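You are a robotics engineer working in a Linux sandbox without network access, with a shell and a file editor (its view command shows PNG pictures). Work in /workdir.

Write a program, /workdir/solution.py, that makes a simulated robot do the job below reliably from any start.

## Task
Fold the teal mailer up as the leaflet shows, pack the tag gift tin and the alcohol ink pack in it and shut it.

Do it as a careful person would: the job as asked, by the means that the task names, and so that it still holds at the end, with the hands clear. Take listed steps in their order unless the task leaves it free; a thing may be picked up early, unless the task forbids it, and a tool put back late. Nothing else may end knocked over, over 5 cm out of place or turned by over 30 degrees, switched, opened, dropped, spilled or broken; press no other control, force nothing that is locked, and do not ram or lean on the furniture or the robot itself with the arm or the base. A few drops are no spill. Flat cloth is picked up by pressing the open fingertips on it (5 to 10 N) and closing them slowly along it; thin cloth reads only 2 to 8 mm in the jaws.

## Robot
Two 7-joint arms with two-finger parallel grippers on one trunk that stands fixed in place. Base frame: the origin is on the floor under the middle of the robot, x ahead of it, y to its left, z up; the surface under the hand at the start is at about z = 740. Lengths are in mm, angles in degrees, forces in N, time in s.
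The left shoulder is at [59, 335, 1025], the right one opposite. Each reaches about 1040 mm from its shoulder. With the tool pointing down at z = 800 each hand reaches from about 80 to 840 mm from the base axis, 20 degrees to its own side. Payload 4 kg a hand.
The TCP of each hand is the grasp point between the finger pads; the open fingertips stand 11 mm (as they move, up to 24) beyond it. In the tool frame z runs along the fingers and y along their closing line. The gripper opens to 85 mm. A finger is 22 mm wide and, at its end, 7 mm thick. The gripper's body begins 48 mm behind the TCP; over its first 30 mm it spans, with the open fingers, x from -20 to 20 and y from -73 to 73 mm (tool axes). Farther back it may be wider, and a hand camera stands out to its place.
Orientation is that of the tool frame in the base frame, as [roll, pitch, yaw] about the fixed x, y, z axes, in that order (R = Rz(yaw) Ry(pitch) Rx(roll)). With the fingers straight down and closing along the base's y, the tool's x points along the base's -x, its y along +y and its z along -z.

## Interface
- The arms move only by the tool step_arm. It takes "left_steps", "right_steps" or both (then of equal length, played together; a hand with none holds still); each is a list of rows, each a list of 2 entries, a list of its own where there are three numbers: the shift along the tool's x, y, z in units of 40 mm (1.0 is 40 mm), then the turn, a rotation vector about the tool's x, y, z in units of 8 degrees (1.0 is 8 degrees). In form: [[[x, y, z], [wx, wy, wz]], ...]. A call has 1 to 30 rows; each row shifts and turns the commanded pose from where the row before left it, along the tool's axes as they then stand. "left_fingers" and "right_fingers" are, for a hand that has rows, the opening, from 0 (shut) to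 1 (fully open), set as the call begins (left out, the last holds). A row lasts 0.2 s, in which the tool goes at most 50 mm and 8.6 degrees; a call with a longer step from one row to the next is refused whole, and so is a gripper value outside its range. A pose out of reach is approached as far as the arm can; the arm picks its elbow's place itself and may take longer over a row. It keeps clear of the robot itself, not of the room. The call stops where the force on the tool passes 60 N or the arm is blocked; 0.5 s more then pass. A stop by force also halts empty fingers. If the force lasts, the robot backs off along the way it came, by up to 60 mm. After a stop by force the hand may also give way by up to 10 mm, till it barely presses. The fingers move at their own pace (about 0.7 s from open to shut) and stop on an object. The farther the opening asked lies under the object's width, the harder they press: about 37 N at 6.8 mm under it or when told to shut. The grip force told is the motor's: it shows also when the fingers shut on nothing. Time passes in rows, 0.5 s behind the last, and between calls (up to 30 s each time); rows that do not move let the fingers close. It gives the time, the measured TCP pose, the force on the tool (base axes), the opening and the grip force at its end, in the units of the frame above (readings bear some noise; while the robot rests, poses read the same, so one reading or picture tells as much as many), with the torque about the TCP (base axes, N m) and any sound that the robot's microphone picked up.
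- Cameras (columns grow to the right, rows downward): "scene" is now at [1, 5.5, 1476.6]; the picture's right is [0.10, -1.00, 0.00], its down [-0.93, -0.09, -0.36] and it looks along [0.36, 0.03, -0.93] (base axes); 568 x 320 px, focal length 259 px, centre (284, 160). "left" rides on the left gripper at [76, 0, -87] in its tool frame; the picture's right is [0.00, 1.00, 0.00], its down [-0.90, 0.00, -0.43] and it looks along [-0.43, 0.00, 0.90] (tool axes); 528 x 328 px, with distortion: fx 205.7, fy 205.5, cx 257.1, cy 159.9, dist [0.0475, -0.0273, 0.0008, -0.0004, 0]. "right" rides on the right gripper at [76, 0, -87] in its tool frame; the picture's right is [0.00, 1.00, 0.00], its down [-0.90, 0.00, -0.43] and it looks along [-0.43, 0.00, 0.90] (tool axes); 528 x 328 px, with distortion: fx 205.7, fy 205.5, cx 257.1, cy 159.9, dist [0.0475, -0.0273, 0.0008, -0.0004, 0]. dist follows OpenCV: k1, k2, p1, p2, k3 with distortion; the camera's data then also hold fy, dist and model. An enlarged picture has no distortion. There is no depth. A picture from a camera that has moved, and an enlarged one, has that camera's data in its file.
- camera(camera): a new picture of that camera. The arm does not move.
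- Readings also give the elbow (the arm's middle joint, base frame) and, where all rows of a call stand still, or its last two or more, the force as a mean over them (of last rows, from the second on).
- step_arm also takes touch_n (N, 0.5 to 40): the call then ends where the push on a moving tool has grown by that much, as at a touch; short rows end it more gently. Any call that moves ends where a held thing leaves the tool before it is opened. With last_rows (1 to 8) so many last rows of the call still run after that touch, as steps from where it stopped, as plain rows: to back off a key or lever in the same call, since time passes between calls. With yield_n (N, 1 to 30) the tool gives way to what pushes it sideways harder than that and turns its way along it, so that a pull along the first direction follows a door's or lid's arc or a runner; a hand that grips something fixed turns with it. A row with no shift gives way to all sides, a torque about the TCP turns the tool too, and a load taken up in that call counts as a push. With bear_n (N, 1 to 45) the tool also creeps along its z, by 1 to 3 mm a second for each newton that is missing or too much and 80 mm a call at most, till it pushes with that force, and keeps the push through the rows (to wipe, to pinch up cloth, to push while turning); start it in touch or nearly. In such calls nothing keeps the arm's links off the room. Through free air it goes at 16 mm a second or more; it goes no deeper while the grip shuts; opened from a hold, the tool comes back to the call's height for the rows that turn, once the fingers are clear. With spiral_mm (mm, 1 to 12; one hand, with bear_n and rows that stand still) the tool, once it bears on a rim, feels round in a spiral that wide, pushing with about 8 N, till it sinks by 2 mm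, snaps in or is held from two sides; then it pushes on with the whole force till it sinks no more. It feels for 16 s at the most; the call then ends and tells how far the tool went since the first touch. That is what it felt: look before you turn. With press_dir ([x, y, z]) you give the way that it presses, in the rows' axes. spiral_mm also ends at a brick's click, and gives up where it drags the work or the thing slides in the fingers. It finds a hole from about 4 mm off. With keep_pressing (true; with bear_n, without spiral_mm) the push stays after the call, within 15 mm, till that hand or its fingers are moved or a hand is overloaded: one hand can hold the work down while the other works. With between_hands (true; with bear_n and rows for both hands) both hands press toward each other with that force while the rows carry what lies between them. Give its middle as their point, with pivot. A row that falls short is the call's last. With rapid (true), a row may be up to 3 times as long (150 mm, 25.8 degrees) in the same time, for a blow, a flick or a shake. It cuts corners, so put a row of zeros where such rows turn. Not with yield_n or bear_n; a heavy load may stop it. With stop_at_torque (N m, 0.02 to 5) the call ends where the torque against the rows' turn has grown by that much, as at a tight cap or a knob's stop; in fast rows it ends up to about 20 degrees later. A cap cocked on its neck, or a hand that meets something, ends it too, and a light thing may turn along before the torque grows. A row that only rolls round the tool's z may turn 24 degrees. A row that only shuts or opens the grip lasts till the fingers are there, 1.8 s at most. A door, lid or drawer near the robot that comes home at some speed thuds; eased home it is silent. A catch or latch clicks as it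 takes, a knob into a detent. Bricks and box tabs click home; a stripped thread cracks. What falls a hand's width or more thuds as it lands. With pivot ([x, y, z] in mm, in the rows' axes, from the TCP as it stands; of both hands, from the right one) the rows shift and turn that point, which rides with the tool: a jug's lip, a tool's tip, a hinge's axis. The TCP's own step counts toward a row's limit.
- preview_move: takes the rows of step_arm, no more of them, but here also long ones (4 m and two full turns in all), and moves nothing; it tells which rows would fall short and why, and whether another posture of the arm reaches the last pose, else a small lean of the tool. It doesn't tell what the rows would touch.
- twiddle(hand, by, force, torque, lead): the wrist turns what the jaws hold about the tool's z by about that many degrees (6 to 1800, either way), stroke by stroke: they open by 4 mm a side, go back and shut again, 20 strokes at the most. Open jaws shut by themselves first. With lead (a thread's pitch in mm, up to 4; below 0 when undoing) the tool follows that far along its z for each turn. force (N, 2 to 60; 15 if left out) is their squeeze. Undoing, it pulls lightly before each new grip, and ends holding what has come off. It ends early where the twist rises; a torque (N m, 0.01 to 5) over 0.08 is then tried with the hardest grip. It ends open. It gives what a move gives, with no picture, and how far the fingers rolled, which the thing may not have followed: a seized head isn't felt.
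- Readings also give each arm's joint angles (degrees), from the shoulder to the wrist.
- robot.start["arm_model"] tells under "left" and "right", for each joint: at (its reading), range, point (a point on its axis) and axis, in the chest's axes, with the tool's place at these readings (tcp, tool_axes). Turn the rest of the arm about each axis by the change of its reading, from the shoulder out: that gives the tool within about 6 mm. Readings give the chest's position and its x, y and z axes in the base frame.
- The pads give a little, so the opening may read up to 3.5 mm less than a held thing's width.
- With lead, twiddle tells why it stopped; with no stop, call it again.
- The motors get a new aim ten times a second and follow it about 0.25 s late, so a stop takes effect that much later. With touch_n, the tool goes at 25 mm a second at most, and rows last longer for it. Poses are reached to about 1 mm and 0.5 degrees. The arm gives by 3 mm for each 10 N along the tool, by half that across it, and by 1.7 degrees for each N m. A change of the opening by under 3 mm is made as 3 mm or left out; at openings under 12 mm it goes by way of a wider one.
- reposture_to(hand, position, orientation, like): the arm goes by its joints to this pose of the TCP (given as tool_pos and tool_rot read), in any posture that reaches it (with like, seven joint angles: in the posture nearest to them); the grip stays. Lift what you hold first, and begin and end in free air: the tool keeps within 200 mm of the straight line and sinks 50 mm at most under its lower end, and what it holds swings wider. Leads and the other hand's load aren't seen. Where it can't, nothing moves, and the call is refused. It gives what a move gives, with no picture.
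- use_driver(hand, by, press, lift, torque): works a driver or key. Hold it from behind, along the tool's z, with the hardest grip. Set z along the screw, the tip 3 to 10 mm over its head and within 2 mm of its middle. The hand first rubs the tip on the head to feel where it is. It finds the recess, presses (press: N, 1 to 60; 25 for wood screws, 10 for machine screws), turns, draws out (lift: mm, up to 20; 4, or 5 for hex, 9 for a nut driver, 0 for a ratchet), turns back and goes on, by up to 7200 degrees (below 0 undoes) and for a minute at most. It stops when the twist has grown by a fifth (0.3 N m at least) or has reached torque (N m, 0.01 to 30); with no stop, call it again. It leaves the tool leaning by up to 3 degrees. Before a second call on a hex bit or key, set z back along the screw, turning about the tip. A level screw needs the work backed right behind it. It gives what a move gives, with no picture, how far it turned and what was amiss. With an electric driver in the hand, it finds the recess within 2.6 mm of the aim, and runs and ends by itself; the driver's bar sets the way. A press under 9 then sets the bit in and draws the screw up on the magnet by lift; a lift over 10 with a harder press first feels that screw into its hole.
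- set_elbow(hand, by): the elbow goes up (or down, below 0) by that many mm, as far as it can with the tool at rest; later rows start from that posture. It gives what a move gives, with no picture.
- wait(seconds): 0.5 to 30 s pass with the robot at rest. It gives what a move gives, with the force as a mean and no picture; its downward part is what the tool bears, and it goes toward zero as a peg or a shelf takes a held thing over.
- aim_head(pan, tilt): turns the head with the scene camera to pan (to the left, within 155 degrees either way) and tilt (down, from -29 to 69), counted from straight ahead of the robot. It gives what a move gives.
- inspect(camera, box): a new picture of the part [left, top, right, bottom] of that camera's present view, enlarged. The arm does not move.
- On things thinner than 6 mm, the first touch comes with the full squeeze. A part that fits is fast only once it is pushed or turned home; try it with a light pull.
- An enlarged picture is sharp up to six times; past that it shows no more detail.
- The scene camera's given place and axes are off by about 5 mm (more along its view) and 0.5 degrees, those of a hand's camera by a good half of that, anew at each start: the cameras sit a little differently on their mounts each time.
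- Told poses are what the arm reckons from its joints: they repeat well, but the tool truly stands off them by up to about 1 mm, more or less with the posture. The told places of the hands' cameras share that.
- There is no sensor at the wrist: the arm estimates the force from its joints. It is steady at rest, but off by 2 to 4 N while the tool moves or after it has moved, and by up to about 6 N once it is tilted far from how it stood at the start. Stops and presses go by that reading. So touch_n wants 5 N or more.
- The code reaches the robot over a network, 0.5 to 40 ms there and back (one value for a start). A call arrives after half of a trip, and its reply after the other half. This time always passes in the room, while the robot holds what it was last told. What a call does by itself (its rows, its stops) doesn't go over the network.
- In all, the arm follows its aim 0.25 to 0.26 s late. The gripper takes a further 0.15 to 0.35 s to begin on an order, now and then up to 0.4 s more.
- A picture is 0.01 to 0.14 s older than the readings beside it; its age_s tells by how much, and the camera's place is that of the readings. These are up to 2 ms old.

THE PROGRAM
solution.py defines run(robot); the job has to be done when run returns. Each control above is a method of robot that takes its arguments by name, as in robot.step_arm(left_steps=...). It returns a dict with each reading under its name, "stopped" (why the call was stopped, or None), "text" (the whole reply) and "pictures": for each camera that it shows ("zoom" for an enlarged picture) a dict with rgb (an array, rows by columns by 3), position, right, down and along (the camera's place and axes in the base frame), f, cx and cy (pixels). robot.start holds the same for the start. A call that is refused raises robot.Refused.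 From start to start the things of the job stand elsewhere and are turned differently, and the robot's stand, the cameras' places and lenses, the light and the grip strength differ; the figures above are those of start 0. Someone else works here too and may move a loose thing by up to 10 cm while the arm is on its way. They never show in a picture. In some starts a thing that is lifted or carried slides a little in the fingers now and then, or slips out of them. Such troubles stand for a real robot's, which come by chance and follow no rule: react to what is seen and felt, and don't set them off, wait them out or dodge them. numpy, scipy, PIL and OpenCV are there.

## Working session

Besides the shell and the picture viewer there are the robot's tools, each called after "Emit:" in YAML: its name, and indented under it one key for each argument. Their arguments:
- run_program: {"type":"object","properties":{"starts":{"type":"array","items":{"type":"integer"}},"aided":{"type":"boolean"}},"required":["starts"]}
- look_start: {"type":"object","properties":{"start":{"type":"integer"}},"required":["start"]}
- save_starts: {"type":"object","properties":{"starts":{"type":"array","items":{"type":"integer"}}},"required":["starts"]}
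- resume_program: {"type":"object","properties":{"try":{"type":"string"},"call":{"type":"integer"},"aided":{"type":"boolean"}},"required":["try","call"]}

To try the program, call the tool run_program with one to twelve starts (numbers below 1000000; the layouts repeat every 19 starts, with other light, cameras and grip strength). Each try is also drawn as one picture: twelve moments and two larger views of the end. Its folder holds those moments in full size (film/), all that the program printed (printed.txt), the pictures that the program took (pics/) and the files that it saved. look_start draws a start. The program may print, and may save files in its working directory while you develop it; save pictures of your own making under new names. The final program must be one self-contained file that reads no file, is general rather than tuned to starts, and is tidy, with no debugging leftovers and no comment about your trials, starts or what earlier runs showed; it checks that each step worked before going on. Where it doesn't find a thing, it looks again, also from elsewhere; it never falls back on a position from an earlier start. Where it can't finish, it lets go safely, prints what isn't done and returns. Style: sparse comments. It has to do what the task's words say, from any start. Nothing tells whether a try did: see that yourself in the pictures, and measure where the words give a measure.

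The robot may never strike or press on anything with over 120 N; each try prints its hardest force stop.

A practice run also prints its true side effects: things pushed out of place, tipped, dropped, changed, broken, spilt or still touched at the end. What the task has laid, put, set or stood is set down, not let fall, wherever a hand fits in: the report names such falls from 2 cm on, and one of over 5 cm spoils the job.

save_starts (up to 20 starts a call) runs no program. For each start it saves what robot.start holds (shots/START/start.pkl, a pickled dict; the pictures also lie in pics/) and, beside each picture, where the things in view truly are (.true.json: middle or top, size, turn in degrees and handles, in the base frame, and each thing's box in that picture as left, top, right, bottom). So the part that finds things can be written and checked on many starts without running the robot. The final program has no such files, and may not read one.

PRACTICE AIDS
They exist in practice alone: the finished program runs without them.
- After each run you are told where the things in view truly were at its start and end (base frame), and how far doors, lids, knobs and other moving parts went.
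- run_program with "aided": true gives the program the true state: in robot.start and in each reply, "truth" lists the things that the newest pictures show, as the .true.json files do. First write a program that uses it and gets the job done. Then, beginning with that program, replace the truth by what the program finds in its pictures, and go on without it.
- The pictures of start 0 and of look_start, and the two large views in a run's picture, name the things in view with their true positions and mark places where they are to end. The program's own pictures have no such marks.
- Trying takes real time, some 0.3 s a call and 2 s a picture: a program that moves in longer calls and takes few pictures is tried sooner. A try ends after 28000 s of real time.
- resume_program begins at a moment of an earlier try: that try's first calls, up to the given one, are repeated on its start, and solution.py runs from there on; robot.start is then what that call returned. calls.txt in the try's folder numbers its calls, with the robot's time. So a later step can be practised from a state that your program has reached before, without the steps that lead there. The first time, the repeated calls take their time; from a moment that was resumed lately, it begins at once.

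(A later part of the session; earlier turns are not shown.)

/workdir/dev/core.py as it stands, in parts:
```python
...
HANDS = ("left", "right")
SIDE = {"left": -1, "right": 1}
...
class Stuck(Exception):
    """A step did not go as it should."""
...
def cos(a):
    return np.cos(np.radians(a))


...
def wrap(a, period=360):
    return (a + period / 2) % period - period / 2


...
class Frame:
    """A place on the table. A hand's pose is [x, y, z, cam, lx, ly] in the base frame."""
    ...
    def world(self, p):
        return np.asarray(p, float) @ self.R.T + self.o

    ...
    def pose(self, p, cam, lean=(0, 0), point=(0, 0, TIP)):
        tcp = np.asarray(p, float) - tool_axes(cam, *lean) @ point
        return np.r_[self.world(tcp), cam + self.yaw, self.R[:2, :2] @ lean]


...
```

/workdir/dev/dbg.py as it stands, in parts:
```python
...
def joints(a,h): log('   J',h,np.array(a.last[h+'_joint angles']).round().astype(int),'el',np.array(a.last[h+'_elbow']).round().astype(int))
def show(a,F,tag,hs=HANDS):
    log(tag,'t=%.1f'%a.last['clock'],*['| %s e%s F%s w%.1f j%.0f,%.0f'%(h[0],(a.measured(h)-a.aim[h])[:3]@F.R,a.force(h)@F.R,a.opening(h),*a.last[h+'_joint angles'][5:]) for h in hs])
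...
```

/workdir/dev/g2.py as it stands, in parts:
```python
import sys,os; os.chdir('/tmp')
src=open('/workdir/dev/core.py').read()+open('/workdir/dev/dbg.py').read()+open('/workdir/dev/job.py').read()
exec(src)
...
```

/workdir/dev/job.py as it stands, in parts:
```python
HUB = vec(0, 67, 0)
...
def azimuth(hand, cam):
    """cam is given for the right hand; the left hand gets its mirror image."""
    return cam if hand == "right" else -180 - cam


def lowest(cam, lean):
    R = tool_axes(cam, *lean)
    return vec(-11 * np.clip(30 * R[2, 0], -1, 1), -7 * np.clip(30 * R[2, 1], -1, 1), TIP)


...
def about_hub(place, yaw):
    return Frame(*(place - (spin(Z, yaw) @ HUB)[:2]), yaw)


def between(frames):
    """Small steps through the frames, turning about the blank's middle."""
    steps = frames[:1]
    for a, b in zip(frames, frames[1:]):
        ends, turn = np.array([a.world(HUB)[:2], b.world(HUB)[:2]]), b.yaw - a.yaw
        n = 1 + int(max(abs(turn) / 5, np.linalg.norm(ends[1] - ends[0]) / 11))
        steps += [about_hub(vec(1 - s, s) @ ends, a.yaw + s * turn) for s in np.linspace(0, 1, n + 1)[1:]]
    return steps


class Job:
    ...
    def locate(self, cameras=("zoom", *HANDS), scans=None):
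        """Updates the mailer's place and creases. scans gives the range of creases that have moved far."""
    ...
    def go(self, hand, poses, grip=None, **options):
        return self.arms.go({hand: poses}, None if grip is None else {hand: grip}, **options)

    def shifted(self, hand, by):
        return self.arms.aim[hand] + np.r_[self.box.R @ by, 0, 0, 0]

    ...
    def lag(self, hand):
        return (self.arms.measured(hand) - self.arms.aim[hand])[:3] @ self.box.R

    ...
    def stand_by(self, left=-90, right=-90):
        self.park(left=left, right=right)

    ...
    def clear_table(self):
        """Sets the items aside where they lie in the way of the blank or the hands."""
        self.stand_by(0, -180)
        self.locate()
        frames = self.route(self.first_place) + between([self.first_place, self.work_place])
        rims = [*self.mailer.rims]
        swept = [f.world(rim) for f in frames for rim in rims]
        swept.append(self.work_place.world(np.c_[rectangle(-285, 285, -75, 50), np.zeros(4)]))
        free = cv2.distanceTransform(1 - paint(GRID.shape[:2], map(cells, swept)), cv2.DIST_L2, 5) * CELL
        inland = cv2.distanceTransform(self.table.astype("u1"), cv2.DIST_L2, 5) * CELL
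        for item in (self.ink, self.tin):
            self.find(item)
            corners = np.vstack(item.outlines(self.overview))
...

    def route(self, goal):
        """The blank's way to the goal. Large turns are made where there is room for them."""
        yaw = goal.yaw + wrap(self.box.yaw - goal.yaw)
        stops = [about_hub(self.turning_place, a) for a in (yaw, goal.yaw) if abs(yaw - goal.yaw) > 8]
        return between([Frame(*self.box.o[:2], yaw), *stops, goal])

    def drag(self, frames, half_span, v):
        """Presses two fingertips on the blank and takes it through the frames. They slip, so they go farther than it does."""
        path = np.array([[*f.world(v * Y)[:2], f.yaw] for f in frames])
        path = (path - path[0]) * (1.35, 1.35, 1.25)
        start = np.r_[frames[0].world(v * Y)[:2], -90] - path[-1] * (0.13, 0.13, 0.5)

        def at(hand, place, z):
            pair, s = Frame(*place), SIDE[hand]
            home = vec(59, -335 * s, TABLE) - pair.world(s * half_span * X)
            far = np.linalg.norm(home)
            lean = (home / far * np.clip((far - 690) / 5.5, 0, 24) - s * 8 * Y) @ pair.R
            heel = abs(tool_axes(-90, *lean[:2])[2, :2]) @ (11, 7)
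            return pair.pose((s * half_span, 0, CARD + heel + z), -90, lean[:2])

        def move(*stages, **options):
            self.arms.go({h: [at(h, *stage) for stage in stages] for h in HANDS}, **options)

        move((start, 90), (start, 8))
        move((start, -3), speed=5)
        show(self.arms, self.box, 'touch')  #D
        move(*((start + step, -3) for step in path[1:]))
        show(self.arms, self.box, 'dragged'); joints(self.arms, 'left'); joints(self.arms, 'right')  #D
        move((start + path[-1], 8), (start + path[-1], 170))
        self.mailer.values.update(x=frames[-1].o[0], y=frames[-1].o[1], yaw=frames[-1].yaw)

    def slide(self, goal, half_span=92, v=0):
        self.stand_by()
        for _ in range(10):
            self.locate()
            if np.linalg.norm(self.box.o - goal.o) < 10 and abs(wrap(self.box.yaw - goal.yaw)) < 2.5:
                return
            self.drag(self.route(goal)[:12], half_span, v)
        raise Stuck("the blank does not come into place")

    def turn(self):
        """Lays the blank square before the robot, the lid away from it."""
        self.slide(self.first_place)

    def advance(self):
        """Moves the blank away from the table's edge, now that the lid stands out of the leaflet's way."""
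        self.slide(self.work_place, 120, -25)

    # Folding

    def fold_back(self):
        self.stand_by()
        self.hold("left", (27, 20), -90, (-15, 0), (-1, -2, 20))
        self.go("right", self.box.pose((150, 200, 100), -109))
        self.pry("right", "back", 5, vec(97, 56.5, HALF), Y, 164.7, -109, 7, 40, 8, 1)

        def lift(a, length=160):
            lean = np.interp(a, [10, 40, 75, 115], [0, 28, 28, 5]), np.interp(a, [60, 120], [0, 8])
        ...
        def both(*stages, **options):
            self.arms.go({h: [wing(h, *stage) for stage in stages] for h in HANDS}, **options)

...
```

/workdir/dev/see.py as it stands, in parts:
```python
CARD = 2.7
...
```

```bash
cd /workdir; python3 - <<'E'
s=open('dev/job.py').read()
a=s.index("    def route(self, goal):"); b=s.index("    # Folding\n")
s=s[:a]+'''    def route(self, goal):
        """The stops on the blank's way to the goal. Large turns are made where there is room for them."""
        yaw = goal.yaw + wrap(self.box.yaw - goal.yaw)
        stops = [about_hub(self.turning_place, a) for a in (yaw, goal.yaw) if abs(yaw - goal.yaw) > 8]
        return [Frame(*self.box.o[:2], yaw), *stops, goal]

    def drag(self, by):
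        """Presses two fingertips on the blank's base and draws it along. They slip by about a quarter."""
        def at(shift, z):
            poses = {}
            for hand, s in SIDE.items():
                pair = Frame(*(self.box.o[:2] + shift), -90)
                lean = (s * 8, -np.clip((pair.o[0] - 600) / 5, 0, 24))
                poses[hand] = pair.pose((s * 92, 0, CARD + z), -90, lean, lowest(-90, lean))
            return poses

        self.stand_by()
        self.both(at(0, 90), at(0, 8))
        self.both(at(0, -3), speed=5)
        self.both(at(1.3 * by, -3), speed=15)
        self.both(at(1.3 * by, 8), at(1.3 * by, 100))
        self.mailer.values.update(zip("xy", self.box.o[:2] + by))

    def shove(self, route, seat, start, cam, flip=0):
        """Cages the blank between two fingertips and takes it along the route. Only upright fingertips
        that bear on the table stay off the card."""
        def at(frame, place, z):
            frame = Frame(*frame.o[:2], frame.yaw + flip)
            return {h: frame.pose((s * place[0], place[1] * cos(flip), z + floor[h]), azimuth(h, cam)) for h, s in SIDE.items()}

        floor = dict.fromkeys(HANDS, 0)
        self.both(at(route[0], start, 90))
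        joints(self.arms, 'left'); joints(self.arms, 'right')  #D
        self.locate(HANDS)
        if not self.is_at(route[0], 8):
            return
        route[0] = Frame(*self.box.o[:2], route[0].yaw + wrap(self.box.yaw - route[0].yaw))
        self.both(at(route[0], start, 6))
        self.both(at(route[0], start, -2), speed=4)
        floor = {h: self.lag(h)[2] - 2 for h in HANDS}
        show(self.arms, self.box, 'touch')  #D
        self.both(at(route[0], start, -3), at(route[0], seat, -3), speed=8)
        self.both(*(at(frame, seat, -3) for frame in between(route)), speed=20)
        show(self.arms, self.box, 'shoved'); joints(self.arms, 'left'); joints(self.arms, 'right')  #D
        self.both(at(route[-1], start, 8), at(route[-1], start, 100))
        self.mailer.values.update(x=route[-1].o[0], y=route[-1].o[1], yaw=route[-1].yaw)

    def is_at(self, goal, within=15):
        return np.linalg.norm(self.box.world(HUB) - goal.world(HUB)) < within and abs(wrap(self.box.yaw - goal.yaw)) < 3

    def turn(self):
        """Lays the blank square before the robot, the lid away from it."""
        for _ in range(7):
            self.stand_by(0, -180)
            self.locate()
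            if self.is_at(self.first_place):
                return
            route = self.route(self.first_place)
            askew = route[0].yaw - self.first_place.yaw
            flip = -180 * np.sign(askew) * (abs(askew) > 93)
            if flip:
                route[2:] = [about_hub(self.turning_place, self.first_place.yaw + 86 * np.sign(askew))]
            if max(np.linalg.norm(self.box.world((s * 150 * cos(flip), 139, 0))[:2] - (59, -335 * s)) for s in (1, -1)) > 735:
                way = route[1].o[:2] - self.box.o[:2]
                self.drag(way * min(1, 90 / np.linalg.norm(way)))
            else:
                self.shove(route, (120.5, 129.5), (150, 139), -180, flip)
        raise Stuck("the blank does not come into place")

    def advance(self):
        """Pushes the blank away from the table's edge, now that the lid stands out of the leaflet's way."""
        for _ in range(3):
            self.stand_by()
            self.locate()
            if self.box.o[0] > self.work_place.o[0] - 15:
                return
            self.shove([self.box, self.work_place], (149.5, -69), (163, -83), -90)
        raise Stuck("the blank does not come into place")

'''+s[b:]
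s=s.replace('''    steps = frames[:1]
    for a, b in zip(frames''','''    steps = []
    for a, b in zip(frames''')
s=s.replace("abs(turn) / 5, np.linalg.norm(ends[1] - ends[0]) / 11))","abs(turn) / 5, np.linalg.norm(ends[1] - ends[0]) / 14))")
s=s.replace("frames = self.route(self.first_place) + between([self.first_place, self.work_place])","frames = [self.box, *between([*self.route(self.first_place), self.work_place])]")
s=s.replace('''    def shifted(self, hand, by):''','''    def both(self, *stages, **options):
        return self.arms.go({hand: [stage[hand] for stage in stages] for hand in HANDS}, **options)

    def shifted(self, hand, by):''')
open('dev/job.py','w').write(s)
E
dev/mk turning
```

```text
(no output)
```

Emit:
run_program:
  starts: [6,15,14,4]
  aided: true

```text
start 6: the program ran to its end; ended at 87 s after 73 calls; force stops 0; side effects: none; picture: runs/066_start6/film.png
truly, at the start (base frame, mm): teal mailer middle [455.0, 28.0, 741.0], turned 154.0 degrees; tag gift tin middle [332.0, 317.0, 748.0], turned 175.0 degrees; teal mailer inside top [453.0, 24.0, 743.0], turned 154.0 degrees; alcohol ink pack middle [437.0, -321.0, 754.0], turned 22.0 degrees; teal mailer left lid wing middle [471.0, -181.0, 741.0], turned to 0.0 degrees (shut 90.0, open 0.0); teal mailer left back ear middle [518.0, -104.0, 741.0], turned to 0.0 degrees (shut 90.0, open 0.0); teal mailer lid middle [374.0, -134.0, 741.0], turned to -0.0 degrees (shut 90.0, open 0.0); teal mailer left outer wall middle [569.0, -29.0, 741.0], turned to -0.0 degrees (shut 90.0, open 0.0); teal mailer left wall top middle [603.0, -46.0, 741.0], turned to 0.0 degrees (shut 90.0, open 0.0); teal mailer back wall middle [414.0, -54.0, 741.0], turned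 to -0.0 degrees (shut 90.0, open 0.0); teal mailer left inner wall middle [637.0, -62.0, 741.0], turned to 0.0 degrees (shut 90.0, open 0.0); teal mailer right front ear middle [392.0, 160.0, 741.0], turned to -0.0 degrees (shut 90.0, open 0.0); teal mailer tuck flap middle [336.0, -210.0, 741.0], turned to -0.0 degrees (shut 90.0, open 0.0); teal mailer front wall middle [495.0, 109.0, 741.0], turned to 0.0 degrees (shut 90.0, open 0.0); teal mailer right outer wall middle [340.0, 85.0, 741.0], turned to -0.0 degrees (shut 90.0, open 0.0); teal mailer right wall top middle [306.0, 102.0, 741.0], turned to 0.0 degrees (shut 90.0, open 0.0)
truly, at the end (base frame, mm): teal mailer middle [371.0, 8.0, 742.0], turned -92.0 degrees; tag gift tin middle [332.0, 336.0, 748.0], turned -180.0 degrees; teal mailer inside top [375.0, 8.0, 743.0], turned -92.0 degrees; alcohol ink pack middle [442.0, -340.0, 754.0], turned 0.0 degrees; teal mailer left inner wall middle [377.0, 211.0, 742.0], turned to 0.0 degrees (shut 90.0, open 0.0); teal mailer right inner wall middle [364.0, -195.0, 742.0], turned to -0.0 degrees (shut 90.0, open 0.0); teal mailer left wall top middle [376.0, 174.0, 742.0], turned to 0.0 degrees (shut 90.0, open 0.0); teal mailer right wall top middle [365.0, -158.0, 742.0], turned to 0.0 degrees (shut 90.0, open 0.0); teal mailer left outer wall middle [375.0, 136.0, 742.0], turned to 0.0 degrees (shut 90.0, open 0.0); teal mailer left back ear middle [464.0, 120.0, 742.0], turned to 0.1 degrees (shut 90.0, open 0.0); teal mailer right back ear middle [457.0, -110.0, 742.0], turned to 0.1 degrees (shut 90.0, open 0.0); teal mailer right outer wall middle [367.0, -120.0, 742.0], turned to -0.0 degrees (shut 90.0, open 0.0); teal mailer left lid wing middle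 [554.0, 110.0, 742.0], turned to 0.0 degrees (shut 90.0, open 0.0); teal mailer right lid wing middle [548.0, -105.0, 742.0], turned to 0.0 degrees (shut 90.0, open 0.0); teal mailer left front ear middle [285.0, 126.0, 742.0], turned to 0.1 degrees (shut 90.0, open 0.0); teal mailer right front ear middle [277.0, -104.0, 742.0], turned to 0.0 degrees (shut 90.0, open 0.0)
truly, parts that move: teal mailer left lid wing turns from 90 (shut) to 0 (open) degrees: 0 at the start, 0 to 0 on the way, 0 at the end; teal mailer left back ear turns from 90 (shut) to 0 (open) degrees: 0 at the start, 0 to 0.1 on the way, 0.1 at the end; teal mailer lid turns from 90 (shut) to 0 (open) degrees: -0 at the start, -0 to -0 on the way, 0 at the end; teal mailer left outer wall turns from 90 (shut) to 0 (open) degrees: -0 at the start, -0 to -0 on the way, 0 at the end; teal mailer left wall top turns from 90 (shut) to 0 (open) degrees: 0 at the start, 0 to 0 on the way, 0 at the end; teal mailer back wall turns from 90 (shut) to 0 (open) degrees: -0 at the start, -0 to -0 on the way, -0 at the end; teal mailer left inner wall turns from 90 (shut) to 0 (open) degrees: 0 at the start, 0 to 0 on the way, 0 at the end; teal mailer right front ear turns from 90 (shut) to 0 (open) degrees: -0 at the start, -0 to -0 on the way, 0 at the end

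start 15: the program ran to its end; ended at 47 s after 49 calls; force stops 0; side effects: none; picture: runs/066_start15/film.png
truly, at the start (base frame, mm): teal mailer middle [580.0, 77.0, 741.0], turned 150.0 degrees; tag gift tin middle [503.0, 342.0, 748.0], turned 158.0 degrees; teal mailer inside top [578.0, 74.0, 743.0], turned 150.0 degrees; alcohol ink pack middle [488.0, -371.0, 754.0], turned 67.0 degrees; teal mailer left lid wing middle [583.0, -132.0, 741.0], turned to 0.0 degrees (shut 90.0, open 0.0); teal mailer tuck flap middle [447.0, -153.0, 741.0], turned to -0.0 degrees (shut 90.0, open 0.0); teal mailer lid middle [490.0, -79.0, 741.0], turned to -0.0 degrees (shut 90.0, open 0.0); teal mailer right front ear middle [525.0, 213.0, 741.0], turned to -0.0 degrees (shut 90.0, open 0.0); teal mailer right wall top middle [436.0, 160.0, 741.0], turned to 0.0 degrees (shut 90.0, open 0.0); teal mailer right inner wall middle [404.0, 179.0, 741.0], turned to 0.0 degrees (shut 90.0, open 0.0); teal mailer right outer wall middle [469.0, 141.0, 741.0], turned to -0.0 degrees (shut 90.0, open 0.0); teal mailer left back ear middle [635.0, -58.0, 741.0], turned to 0.0 degrees (shut 90.0, open 0.0); teal mailer back wall middle [534.0, -2.0, 741.0], turned to -0.0 degrees (shut 90.0, open 0.0); teal mailer right lid wing middle [396.0, -25.0, 741.0], turned to 0.0 degrees (shut 90.0, open 0.0); teal mailer front wall middle [625.0, 156.0, 741.0], turned to 0.0 degrees (shut 90.0, open 0.0); teal mailer right back ear middle [435.0, 57.0, 741.0], turned to 0.0 degrees (shut 90.0, open 0.0)
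truly, at the end (base frame, mm): teal mailer middle [419.0, 13.0, 742.0], turned -92.0 degrees; tag gift tin middle [503.0, 342.0, 748.0], turned 158.0 degrees; teal mailer inside top [423.0, 13.0, 743.0], turned -92.0 degrees; alcohol ink pack middle [488.0, -371.0, 754.0], turned 67.0 degrees; teal mailer left inner wall middle [426.0, 216.0, 742.0], turned to 0.0 degrees (shut 90.0, open 0.0); teal mailer right inner wall middle [412.0, -190.0, 742.0], turned to 0.0 degrees (shut 90.0, open 0.0); teal mailer left wall top middle [425.0, 179.0, 742.0], turned to 0.0 degrees (shut 90.0, open 0.0); teal mailer right wall top middle [413.0, -152.0, 742.0], turned to 0.0 degrees (shut 90.0, open 0.0); teal mailer left outer wall middle [423.0, 141.0, 742.0], turned to -0.0 degrees (shut 90.0, open 0.0); teal mailer right outer wall middle [414.0, -115.0, 742.0], turned to -0.0 degrees (shut 90.0, open 0.0); teal mailer left back ear middle [512.0, 125.0, 742.0], turned to 0.0 degrees (shut 90.0, open 0.0); teal mailer left front ear middle [333.0, 131.0, 742.0], turned to 0.0 degrees (shut 90.0, open 0.0); teal mailer right back ear middle [504.0, -105.0, 742.0], turned to 0.1 degrees (shut 90.0, open 0.0); teal mailer right front ear middle [325.0, -99.0, 742.0], turned to 0.0 degrees (shut 90.0, open 0.0); teal mailer left lid wing middle [603.0, 115.0, 742.0], turned to 0.0 degrees (shut 90.0, open 0.0); teal mailer right lid wing middle [595.0, -100.0, 742.0], turned to 0.0 degrees (shut 90.0, open 0.0)
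truly, parts that move: teal mailer left lid wing turns from 90 (shut) to 0 (open) degrees: 0 at the start, 0 to 0.1 on the way, 0 at the end; teal mailer tuck flap turns from 90 (shut) to 0 (open) degrees: -0 at the start, -0 to -0 on the way, 0 at the end; teal mailer lid turns from 90 (shut) to 0 (open) degrees: -0 at the start, -0 to -0 on the way, 0 at the end; teal mailer right front ear turns from 90 (shut) to 0 (open) degrees: -0 at the start, -0 to -0 on the way, 0 at the end; teal mailer right wall top turns from 90 (shut) to 0 (open) degrees: 0 at the start, 0 to 0 on the way, 0 at the end; teal mailer right inner wall turns from 90 (shut) to 0 (open) degrees: 0 at the start, 0 to 0 on the way, 0 at the end; teal mailer right outer wall turns from 90 (shut) to 0 (open) degrees: -0 at the start, -0 to -0 on the way, -0 at the end; teal mailer left back ear turns from 90 (shut) to 0 (open) degrees: 0 at the start, 0 to 0 on the way, 0 at the end

start 14: the program ran to its end; ended at 93 s after 71 calls; force stops 0; side effects: none; picture: runs/066_start14/film.png
truly, at the start (base frame, mm): teal mailer middle [501.0, -71.0, 742.0], turned -169.0 degrees; tag gift tin middle [496.0, 270.0, 748.0], turned -32.0 degrees; teal mailer inside top [501.0, -75.0, 743.0], turned -169.0 degrees; alcohol ink pack middle [393.0, -383.0, 754.0], turned -28.0 degrees; teal mailer right lid wing middle [428.0, -268.0, 741.0], turned to 0.0 degrees (shut 90.0, open 0.0); teal mailer lid middle [534.0, -248.0, 741.0], turned to 0.0 degrees (shut 90.0, open 0.0); teal mailer tuck flap middle [549.0, -333.0, 742.0], turned to 0.0 degrees (shut 90.0, open 0.0); teal mailer right back ear middle [404.0, -180.0, 742.0], turned to -0.0 degrees (shut 90.0,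 open 0.0); teal mailer back wall middle [517.0, -160.0, 742.0], turned to -0.0 degrees (shut 90.0, open 0.0); teal mailer left lid wing middle [639.0, -228.0, 742.0], turned to 0.0 degrees (shut 90.0, open 0.0); teal mailer right outer wall middle [375.0, -94.0, 742.0], turned to 0.0 degrees (shut 90.0, open 0.0); teal mailer left back ear middle [630.0, -138.0, 742.0], turned to 0.0 degrees (shut 90.0, open 0.0); teal mailer right wall top middle [338.0, -101.0, 742.0], turned to -0.0 degrees (shut 90.0, open 0.0); teal mailer front wall middle [484.0, 18.0, 742.0], turned to -0.0 degrees (shut 90.0, open 0.0); teal mailer right inner wall middle [301.0, -108.0, 742.0], turned to -0.0 degrees (shut 90.0, open 0.0); teal mailer right front ear middle [371.0, -4.0, 742.0], turned to -0.0 degrees (shut 90.0, open 0.0)
truly, at the end (base frame, mm): teal mailer middle [415.0, 6.0, 742.0], turned -91.0 degrees; tag gift tin middle [502.0, 340.0, 748.0], turned 0.0 degrees; teal mailer inside top [419.0, 6.0, 743.0], turned -91.0 degrees; alcohol ink pack middle [393.0, -383.0, 754.0], turned -28.0 degrees; teal mailer left inner wall middle [419.0, 209.0, 742.0], turned to 0.0 degrees (shut 90.0, open 0.0); teal mailer right inner wall middle [411.0, -197.0, 742.0], turned to 0.0 degrees (shut 90.0, open 0.0); teal mailer left wall top middle [418.0, 172.0, 742.0], turned to 0.0 degrees (shut 90.0, open 0.0); teal mailer right wall top middle [411.0, -160.0, 742.0], turned to 0.0 degrees (shut 90.0, open 0.0); teal mailer left outer wall middle [417.0, 134.0, 742.0], turned to -0.0 degrees (shut 90.0, open 0.0); teal mailer right outer wall middle [412.0, -122.0, 742.0], turned to -0.0 degrees (shut 90.0, open 0.0); teal mailer left back ear middle [507.0, 119.0, 742.0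], turned to 0.1 degrees (shut 90.0, open 0.0); teal mailer right back ear middle [502.0, -111.0, 742.0], turned to 0.1 degrees (shut 90.0, open 0.0); teal mailer left front ear middle [327.0, 123.0, 742.0], turned to 0.2 degrees (shut 90.0, open 0.0); teal mailer right front ear middle [323.0, -107.0, 742.0], turned to 0.1 degrees (shut 90.0, open 0.0); teal mailer left lid wing middle [597.0, 110.0, 742.0], turned to -0.0 degrees (shut 90.0, open 0.0); teal mailer right lid wing middle [593.0, -105.0, 742.0], turned to -0.0 degrees (shut 90.0, open 0.0)
truly, parts that move: teal mailer right lid wing turns from 90 (shut) to 0 (open) degrees: 0 at the start, 0 to 0.1 on the way, -0 at the end; teal mailer lid turns from 90 (shut) to 0 (open) degrees: 0 at the start, 0 to 0 on the way, 0 at the end; teal mailer tuck flap turns from 90 (shut) to 0 (open) degrees: 0 at the start, 0 to 0 on the way, 0 at the end; teal mailer right back ear turns from 90 (shut) to 0 (open) degrees: -0 at the start, -0 to 0.2 on the way, 0.1 at the end; teal mailer back wall turns from 90 (shut) to 0 (open) degrees: -0 at the start, -0 to -0 on the way, -0 at the end; teal mailer left lid wing turns from 90 (shut) to 0 (open) degrees: 0 at the start, 0 to 0.2 on the way, -0 at the end; teal mailer right outer wall turns from 90 (shut) to 0 (open) degrees: 0 at the start, 0 to 0 on the way, -0 at the end; teal mailer left back ear turns from 90 (shut) to 0 (open) degrees: 0 at the start, 0 to 0.4 on the way, 0.1 at the end

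start 4: the program ran to its end; ended at 52 s after 49 calls; force stops 0; side effects: none; picture: runs/066_start4/film.png
truly, at the start (base frame, mm): teal mailer middle [493.0, -87.0, 741.0], turned -30.0 degrees; tag gift tin middle [460.0, 277.0, 748.0], turned -22.0 degrees; teal mailer inside top [495.0, -83.0, 743.0], turned -30.0 degrees; alcohol ink pack middle [404.0, -349.0, 754.0], turned -136.0 degrees; teal mailer right front ear middle [548.0, -222.0, 741.0], turned to -0.0 degrees (shut 90.0, open 0.0); teal mailer left lid wing middle [491.0, 123.0, 741.0], turned to 0.0 degrees (shut 90.0, open 0.0); teal mailer tuck flap middle [627.0, 144.0, 741.0], turned to -0.0 degrees (shut 90.0, open 0.0); teal mailer lid middle [584.0, 70.0, 741.0], turned to -0.0 degrees (shut 90.0, open 0.0); teal mailer front wall middle [448.0, -165.0, 741.0], turned to 0.0 degrees (shut 90.0, open 0.0); teal mailer left back ear middle [439.0, 49.0, 741.0], turned to 0.0 degrees (shut 90.0, open 0.0); teal mailer right wall top middle [637.0, -170.0, 741.0], turned to 0.0 degrees (shut 90.0, open 0.0); teal mailer right outer wall middle [604.0, -151.0, 741.0], turned to -0.0 degrees (shut 90.0, open 0.0); teal mailer right inner wall middle [669.0, -188.0, 741.0], turned to 0.0 degrees (shut 90.0, open 0.0); teal mailer back wall middle [539.0, -8.0, 741.0], turned to -0.0 degrees (shut 90.0, open 0.0); teal mailer right lid wing middle [677.0, 16.0, 741.0], turned to 0.0 degrees (shut 90.0, open 0.0); teal mailer left outer wall middle [383.0, -22.0, 741.0], turned to -0.0 degrees (shut 90.0, open 0.0)
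truly, at the end (base frame, mm): teal mailer middle [378.0, -9.0, 742.0], turned -88.0 degrees; tag gift tin middle [464.0, 340.0, 748.0], turned 0.0 degrees; teal mailer inside top [382.0, -9.0, 743.0], turned -88.0 degrees; alcohol ink pack middle [404.0, -349.0, 754.0], turned -136.0 degrees; teal mailer right inner wall middle [384.0, -212.0, 742.0], turned to 0.0 degrees (shut 90.0, open 0.0); teal mailer left inner wall middle [373.0, 194.0, 742.0], turned to 0.0 degrees (shut 90.0, open 0.0); teal mailer right wall top middle [383.0, -175.0, 742.0], turned to 0.0 degrees (shut 90.0, open 0.0); teal mailer left wall top middle [374.0, 157.0, 742.0], turned to 0.0 degrees (shut 90.0, open 0.0); teal mailer right outer wall middle [382.0, -137.0, 742.0], turned to 0.0 degrees (shut 90.0, open 0.0); teal mailer right back ear middle [471.0, -121.0, 742.0], turned to 0.0 degrees (shut 90.0, open 0.0); teal mailer left back ear middle [465.0, 109.0, 742.0], turned to 0.1 degrees (shut 90.0, open 0.0); teal mailer left outer wall middle [375.0, 119.0, 742.0], turned to 0.0 degrees (shut 90.0, open 0.0); teal mailer right lid wing middle [561.0, -111.0, 742.0], turned to 0.0 degrees (shut 90.0, open 0.0); teal mailer left lid wing middle [555.0, 104.0, 742.0], turned to 0.0 degrees (shut 90.0, open 0.0); teal mailer right front ear middle [292.0, -126.0, 742.0], turned to 0.0 degrees (shut 90.0, open 0.0); teal mailer left front ear middle [285.0, 104.0, 742.0], turned to 0.0 degrees (shut 90.0, open 0.0)
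truly, parts that move: teal mailer right front ear turns from 90 (shut) to 0 (open) degrees: -0 at the start, -0 to -0 on the way, 0 at the end; teal mailer left lid wing turns from 90 (shut) to 0 (open) degrees: 0 at the start, 0 to 0 on the way, 0 at the end; teal mailer tuck flap turns from 90 (shut) to 0 (open) degrees: -0 at the start, -0 to -0 on the way, -0 at the end; teal mailer lid turns from 90 (shut) to 0 (open) degrees: -0 at the start, -0 to -0 on the way, 0 at the end; teal mailer front wall turns from 90 (shut) to 0 (open) degrees: 0 at the start, 0 to 0 on the way, 0 at the end; teal mailer left back ear turns from 90 (shut) to 0 (open) degrees: 0 at the start, 0 to 0.1 on the way, 0.1 at the end; teal mailer right wall top turns from 90 (shut) to 0 (open) degrees: 0 at the start, 0 to 0 on the way, 0 at the end; teal mailer right outer wall turns from 90 (shut) to 0 (open) degrees: -0 at the start, -0 to -0 on the way, 0 at the end
```

```bash
cd /workdir; dev/lg - 'V[0-9]|touch|J |shoved|STUCK|TEXT|NEAR|== end'
```

```text
#### 066_start14
 J right [-42 38 -86 98 38 82 130] el [239 -510 1360]
 J right [-4 14 -16 98 4 69 167] el [157 -343 1434]
 V1 t=12 q0.97 (500 -70 -169.2) err -1 1 -0.2
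 V2 t=16 q0.96 (500 -70 -169.2) err -1 1 -0.2
 V3 t=37 q0.97 (500 -70 -169.2) err -1 1 -0.2
 V4 t=55 q0.96 (476 -11 -168.9) err -0 1 0.1
 V5 t=73 q0.95 (453 38 -169.0) err -1 0 0.0
 J left [28 68 -34 31 32 86 124] el [408 154 1184]
 J right [46 21 12 122 -7 37 -18] el [173 -223 1416]
 V6 t=77 q0.83 (453 38 -169.2) err -1 -0 -0.2
touch t=80.4 | l e[0.4 1.1 1.8] F[-0.4 2.5 3.3] w0.0 j75,122 | r e[-1.3 -1.3 1.9] F[1.9 0.3 3.] w0.0 j19,-14
shoved t=86.9 | l e[3.8 0.9 3.] F[5.3 -0.7 9.2] w0.0 j45,54 | r e[0.9 -1.5 3.] F[5.8 -1.6 3.8] w0.0 j45,54
 J left [14 50 -15 87 16 45 54] el [374 256 1296]
 J right [14 50 -16 87 17 45 54] el [375 -258 1294]
 V7 t=93 q0.94 (415 7 -91.1) err 0 1 -0.1
== end t=92.9
#### 066_start15
 V1 t=8 q0.96 (578 77 -210.1) err -2 -0 -0.1
 V2 t=12 q0.95 (578 77 -210.1) err -2 -0 -0.1
 V3 t=14 q0.95 (578 77 -210.1) err -2 -0 -0.1
 J left [39 31 -6 104 4 46 -17] el [233 198 1385]
 J right [7 55 -30 61 26 70 115] el [401 -294 1269]
 V4 t=17 q0.93 (579 76 -210.0) err -1 -1 -0.0
touch t=19.5 | l e[-0.1 0. 1.5] F[1.2 -0.7 6.5] w0.0 j31,-18 | r e[0.1 -0.3 1.2] F[-2.3 0.8 1.9] w0.0 j60,113
shoved t=23.8 | l e[1. -0.5 3.] F[6.5 -1.6 10.1] w0.0 j41,-50 | r e[-1.6 1.9 2.7] F[-2.5 4.6 5.4] w0.0 j63,137
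 J left [55 47 6 93 -6 41 -50] el [241 81 1312]
 J right [11 64 -35 63 36 63 137] el [431 -263 1212]
 V5 t=31 q0.95 (503 71 -179.4) err -1 -0 -0.4
 J left [32 73 -15 15 14 92 143] el [403 121 1150]
 J right [33 27 -11 112 8 41 -49] el [224 -230 1399]
 V6 t=35 q0.95 (504 70 -179.4) err -0 -1 -0.4
touch t=36.9 | l e[-0.6 0.6 1.7] F[0.8 0.2 4.8] w0.0 j80,142 | r e[-0.7 -0.3 1.4] F[-0.9 2.7 5.1] w0.0 j26,-51
shoved t=42.9 | l e[-3.3 -1.5 2.8] F[-5.5 0.9 7.] w0.0 j43,70 | r e[-4.4 1.2 2.9] F[-3.7 3. 4.7] w0.0 j50,38
 J left [25 49 4 88 -4 43 70] el [349 200 1302]
 J right [4 55 -35 86 38 50 38] el [402 -315 1270]
 V7 t=47 q0.97 (418 13 -92.1) err -1 0 -0.1
== end t=46.8
#### 066_start4
 V1 t=8 q0.97 (493 -87 -30.3) err -0 0 -0.3
 V2 t=12 q0.97 (493 -87 -30.3) err 0 0 -0.3
 V3 t=35 q0.96 (493 -87 -30.3) err 0 0 -0.3
 J left [27 31 -5 105 4 45 -4] el [255 238 1386]
 J right [16 70 -44 30 41 88 114] el [442 -231 1171]
 V4 t=38 q0.94 (494 -85 -30.2) err 1 2 -0.2
touch t=40.6 | l e[0.5 -1. 1.9] F[-1.1 -0.3 6.5] w0.0 j31,-5 | r e[0.5 -0.9 1.1] F[-0. -0.4 2.5] w0.0 j78,111
shoved t=47.5 | l e[-1.9 -2.9 2.9] F[-4.9 -2.6 11.2] w0.0 j42,45 | r e[-3.3 -1.8 3.2] F[-1.9 -1.8 11.4] w0.0 j44,38
 J left [11 49 -23 94 25 42 45] el [370 276 1304]
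 J right [7 50 -30 95 33 44 38] el [381 -299 1295]
 V5 t=52 q0.97 (379 -9 -88.5) err 1 -0 -0.5
== end t=51.6
#### 066_start6
 V1 t=8 q0.97 (455 26 -206.5) err 0 -2 -0.5
 V2 t=12 q0.96 (455 26 -206.5) err 0 -2 -0.5
 V3 t=51 q0.96 (455 27 -206.5) err 0 -1 -0.5
 J left [56 29 -8 109 6 43 -40] el [178 167 1394]
 J right [2 40 -28 92 22 54 116] el [330 -326 1347]
 V4 t=55 q0.88 (457 27 -206.7) err 2 -1 -0.7
touch t=57.2 | l e[0.2 -0.1 1.7] F[0.4 0. 4.2] w0.0 j28,-41 | r e[-0.1 0.5 1.8] F[0.8 0.5 4.2] w0.0 j42,112
shoved t=61.3 | l e[1.1 -1.3 3.1] F[4.8 -2.4 5.4] w0.0 j34,-61 | r e[-0.9 0.8 2.9] F[-0.5 4.9 5.4] w0.0 j51,129
 J left [62 43 3 103 -3 34 -61] el [201 82 1334]
 J right [13 55 -31 83 34 51 129] el [396 -258 1268]
 V5 t=69 q0.97 (418 70 -179.0) err 1 -2 0.0
 J left [31 57 -17 52 15 73 134] el [364 152 1255]
 J right [44 21 -8 123 5 36 -55] el [173 -228 1417]
 V6 t=73 q0.93 (416 70 -178.9) err -1 -2 0.1
touch t=76.2 | l e[-0. 0.7 1.9] F[2.1 -1.1 1.1] w0.0 j62,133 | r e[-0.4 -0.3 1.7] F[1.1 0.8 4.6] w0.0 j18,-57
shoved t=82.7 | l e[4. 1.7 3.1] F[5. -0.6 8.] w0.0 j38,71 | r e[3. -1. 3.1] F[6.2 -0. 8.9] w0.0 j45,34
 J left [29 45 6 97 -7 38 71] el [324 190 1321]
 J right [5 51 -34 96 37 45 34] el [384 -309 1293]
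 V7 t=87 q0.96 (372 7 -91.9) err 1 -1 0.1
== end t=86.7
```

```bash
cd /workdir; dev/mk
```

```text
(no output)
```

Emit:
run_program:
  starts: [10,13]
  aided: true

```text
start 10: the program ran to its end; ended at 194 s after 148 calls; force stops 0; side effects: none; picture: runs/067_start10/film.png
truly, at the start (base frame, mm): teal mailer middle [390.0, 22.0, 741.0], turned -80.0 degrees; tag gift tin middle [386.0, 327.0, 748.0], turned -40.0 degrees; teal mailer inside top [393.0, 23.0, 743.0], turned -80.0 degrees; alcohol ink pack middle [401.0, -374.0, 754.0], turned -28.0 degrees; teal mailer left back ear middle [458.0, 151.0, 741.0], turned to 0.0 degrees (shut 90.0, open 0.0); teal mailer left lid wing middle [549.0, 159.0, 741.0], turned to 0.0 degrees (shut 90.0, open 0.0); teal mailer left inner wall middle [355.0, 222.0, 741.0], turned to 0.0 degrees (shut 90.0, open 0.0); teal mailer left wall top middle [361.0, 186.0, 741.0], turned to 0.0 degrees (shut 90.0, open 0.0); teal mailer left outer wall middle [368.0, 148.0, 741.0], turned to -0.0 degrees (shut 90.0, open 0.0); teal mailer right inner wall middle [424.0, -178.0, 741.0], turned to 0.0 degrees (shut 90.0, open 0.0); teal mailer right wall top middle [418.0, -141.0, 741.0], turned to 0.0 degrees (shut 90.0, open 0.0); teal mailer right back ear middle [498.0, -76.0, 741.0], turned to 0.0 degrees (shut 90.0, open 0.0); teal mailer back wall middle [479.0, 38.0, 741.0], turned to -0.0 degrees (shut 90.0, open 0.0); teal mailer lid middle [567.0, 53.0, 741.0], turned to -0.0 degrees (shut 90.0, open 0.0); teal mailer right outer wall middle [411.0, -104.0, 741.0], turned to -0.0 degrees (shut 90.0, open 0.0); teal mailer right lid wing middle [586.0, -53.0, 741.0], turned to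 0.0 degrees (shut 90.0, open 0.0)
truly, at the end (base frame, mm): teal mailer middle [468.0, 1.0, 741.0], turned -90.0 degrees; tag gift tin middle [395.0, 340.0, 748.0], turned 0.0 degrees; teal mailer inside top [472.0, 1.0, 743.0], turned -90.0 degrees; alcohol ink pack middle [401.0, -374.0, 754.0], turned -28.0 degrees; teal mailer left lid wing middle [553.0, 109.0, 862.0], turned to 0.1 degrees (shut 90.0, open 0.0); teal mailer right lid wing middle [553.0, -106.0, 862.0], turned to 1.3 degrees (shut 90.0, open 0.0); teal mailer left inner wall middle [468.0, 204.0, 742.0], turned to 0.4 degrees (shut 90.0, open 0.0); teal mailer right inner wall middle [469.0, -202.0, 742.0], turned to 0.0 degrees (shut 90.0, open 0.0); teal mailer left front ear middle [402.0, 115.0, 774.0], turned to -18.6 degrees (shut 90.0, open 0.0); teal mailer right front ear middle [403.0, -113.0, 774.0], turned to -18.6 degrees (shut 90.0, open 0.0); teal mailer left wall top middle [468.0, 167.0, 742.0], turned to -0.5 degrees (shut 90.0, open 0.0); teal mailer right wall top middle [469.0, -165.0, 742.0], turned to 0.0 degrees (shut 90.0, open 0.0); teal mailer left back ear middle [541.0, 115.0, 772.0], turned to -20.0 degrees (shut 90.0, open 0.0); teal mailer right back ear middle [541.0, -112.0, 772.0], turned to -20.0 degrees (shut 90.0, open 0.0); teal mailer left outer wall middle [468.0, 129.0, 742.0], turned to 0.1 degrees (shut 90.0, open 0.0); teal mailer right outer wall middle [468.0, -127.0, 742.0], turned to 0.0 degrees (shut 90.0, open 0.0)
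truly, parts that move: teal mailer left back ear turns from 90 (shut) to 0 (open) degrees: 0 at the start, -41.1 to 0.1 on the way, -20 at the end; teal mailer left lid wing turns from 90 (shut) to 0 (open) degrees: 0 at the start, 0 to 0.1 on the way, 0.1 at the end; teal mailer left inner wall turns from 90 (shut) to 0 (open) degrees: 0 at the start, 0 to 0.7 on the way, 0.4 at the end; teal mailer left wall top turns from 90 (shut) to 0 (open) degrees: 0 at the start, -0.6 to 0 on the way, -0.5 at the end; teal mailer left outer wall turns from 90 (shut) to 0 (open) degrees: -0 at the start, -0 to 0.6 on the way, 0.1 at the end; teal mailer right inner wall turns from 90 (shut) to 0 (open) degrees: 0 at the start, 0 to 0 on the way, 0 at the end; teal mailer right wall top turns from 90 (shut) to 0 (open) degrees: 0 at the start, 0 to 0.1 on the way, 0 at the end; teal mailer right back ear turns from 90 (shut) to 0 (open) degrees: 0 at the start, -41.1 to 0 on the way, -20 at the end
Not done: the front wall, the right ears, the left ears, the right side, the left side, packing the alcohol ink pack, packing the tag gift tin, the wings, shutting the lid (the front panel stands at 68 degrees).

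start 13: the program ran to its end; ended at 207 s after 154 calls; force stops 0; side effects: none; picture: runs/067_start13/film.png
truly, at the start (base frame, mm): teal mailer middle [523.0, 114.0, 741.0], turned -58.0 degrees; tag gift tin middle [503.0, 381.0, 748.0], turned -147.0 degrees; teal mailer inside top [527.0, 116.0, 743.0], turned -58.0 degrees; alcohol ink pack middle [549.0, -365.0, 754.0], turned 62.0 degrees; teal mailer right front ear middle [509.0, -32.0, 741.0], turned to -0.0 degrees (shut 90.0, open 0.0); teal mailer left inner wall middle [415.0, 285.0, 741.0], turned to 0.0 degrees (shut 90.0, open 0.0); teal mailer left wall top middle [434.0, 254.0, 741.0], turned to 0.0 degrees (shut 90.0, open 0.0); teal mailer left outer wall middle [455.0, 222.0, 741.0], turned to -0.0 degrees (shut 90.0, open 0.0); teal mailer left back ear middle [537.0, 259.0, 741.0], turned to 0.0 degrees (shut 90.0, open 0.0); teal mailer front wall middle [447.0, 65.0, 741.0], turned to 0.0 degrees (shut 90.0, open 0.0); teal mailer left front ear middle [386.0, 163.0, 741.0], turned to -0.0 degrees (shut 90.0, open 0.0); teal mailer right wall top middle [612.0, -27.0, 741.0], turned to 0.0 degrees (shut 90.0, open 0.0); teal mailer right outer wall middle [592.0, 5.0, 741.0], turned to -0.0 degrees (shut 90.0, open 0.0); teal mailer right inner wall middle [632.0, -58.0, 741.0], turned to 0.0 degrees (shut 90.0, open 0.0); teal mailer left lid wing middle [618.0, 301.0, 741.0], turned to 0.0 degrees (shut 90.0, open 0.0); teal mailer back wall middle [600.0, 162.0, 741.0], turned to -0.0 degrees (shut 90.0, open 0.0)
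truly, at the end (base frame, mm): teal mailer middle [471.0, -10.0, 741.0], turned -94.0 degrees; tag gift tin middle [503.0, 381.0, 748.0], turned -147.0 degrees; teal mailer inside top [475.0, -11.0, 743.0], turned -94.0 degrees; alcohol ink pack middle [549.0, -365.0, 754.0], turned 62.0 degrees; teal mailer right lid wing middle [537.0, -123.0, 864.0], turned to 1.3 degrees (shut 90.0, open 0.0); teal mailer left lid wing middle [554.0, 91.0, 864.0], turned to -0.0 degrees (shut 90.0, open 0.0); teal mailer right inner wall middle [456.0, -213.0, 742.0], turned to 0.0 degrees (shut 90.0, open 0.0); teal mailer left inner wall middle [487.0, 192.0, 742.0], turned to 0.4 degrees (shut 90.0, open 0.0); teal mailer right front ear middle [398.0, -119.0, 774.0], turned to -17.4 degrees (shut 90.0, open 0.0); teal mailer right wall top middle [459.0, -176.0, 742.0], turned to -0.0 degrees (shut 90.0, open 0.0); teal mailer left front ear middle [415.0, 108.0, 774.0], turned to -17.4 degrees (shut 90.0, open 0.0); teal mailer tuck flap middle [558.0, -17.0, 949.0], turned to -0.1 degrees (shut 90.0, open 0.0); teal mailer right back ear middle [531.0, -129.0, 773.0], turned to -17.5 degrees (shut 90.0, open 0.0); teal mailer left wall top middle [484.0, 155.0, 742.0], turned to -0.3 degrees (shut 90.0, open 0.0); teal mailer right outer wall middle [462.0, -138.0, 742.0], turned to 0.1 degrees (shut 90.0, open 0.0); teal mailer left outer wall middle [481.0, 117.0, 742.0], turned to 0.0 degrees (shut 90.0, open 0.0)
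truly, parts that move: teal mailer right front ear turns from 90 (shut) to 0 (open) degrees: -0 at the start, -36 to 0.2 on the way, -17.4 at the end; teal mailer left inner wall turns from 90 (shut) to 0 (open) degrees: 0 at the start, 0 to 0.6 on the way, 0.4 at the end; teal mailer left wall top turns from 90 (shut) to 0 (open) degrees: 0 at the start, -0.6 to 0 on the way, -0.3 at the end; teal mailer left outer wall turns from 90 (shut) to 0 (open) degrees: -0 at the start, -0 to 0.2 on the way, 0 at the end; teal mailer left back ear turns from 90 (shut) to 0 (open) degrees: 0 at the start, -37.1 to 1.1 on the way, -17.5 at the end; teal mailer front wall turns from 90 (shut) to 0 (open) degrees: 0 at the start, 0 to 149 on the way, 87.8 at the end; teal mailer left front ear turns from 90 (shut) to 0 (open) degrees: -0 at the start, -36 to 0.5 on the way, -17.4 at the end; teal mailer right wall top turns from 90 (shut) to 0 (open) degrees: 0 at the start, 0 to 0 on the way, -0 at the end
Not done: the front wall, the right ears, the left ears, the right side, the left side, packing the alcohol ink pack, packing the tag gift tin, the wings, shutting the lid (the front panel stands at 68 degrees).
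```

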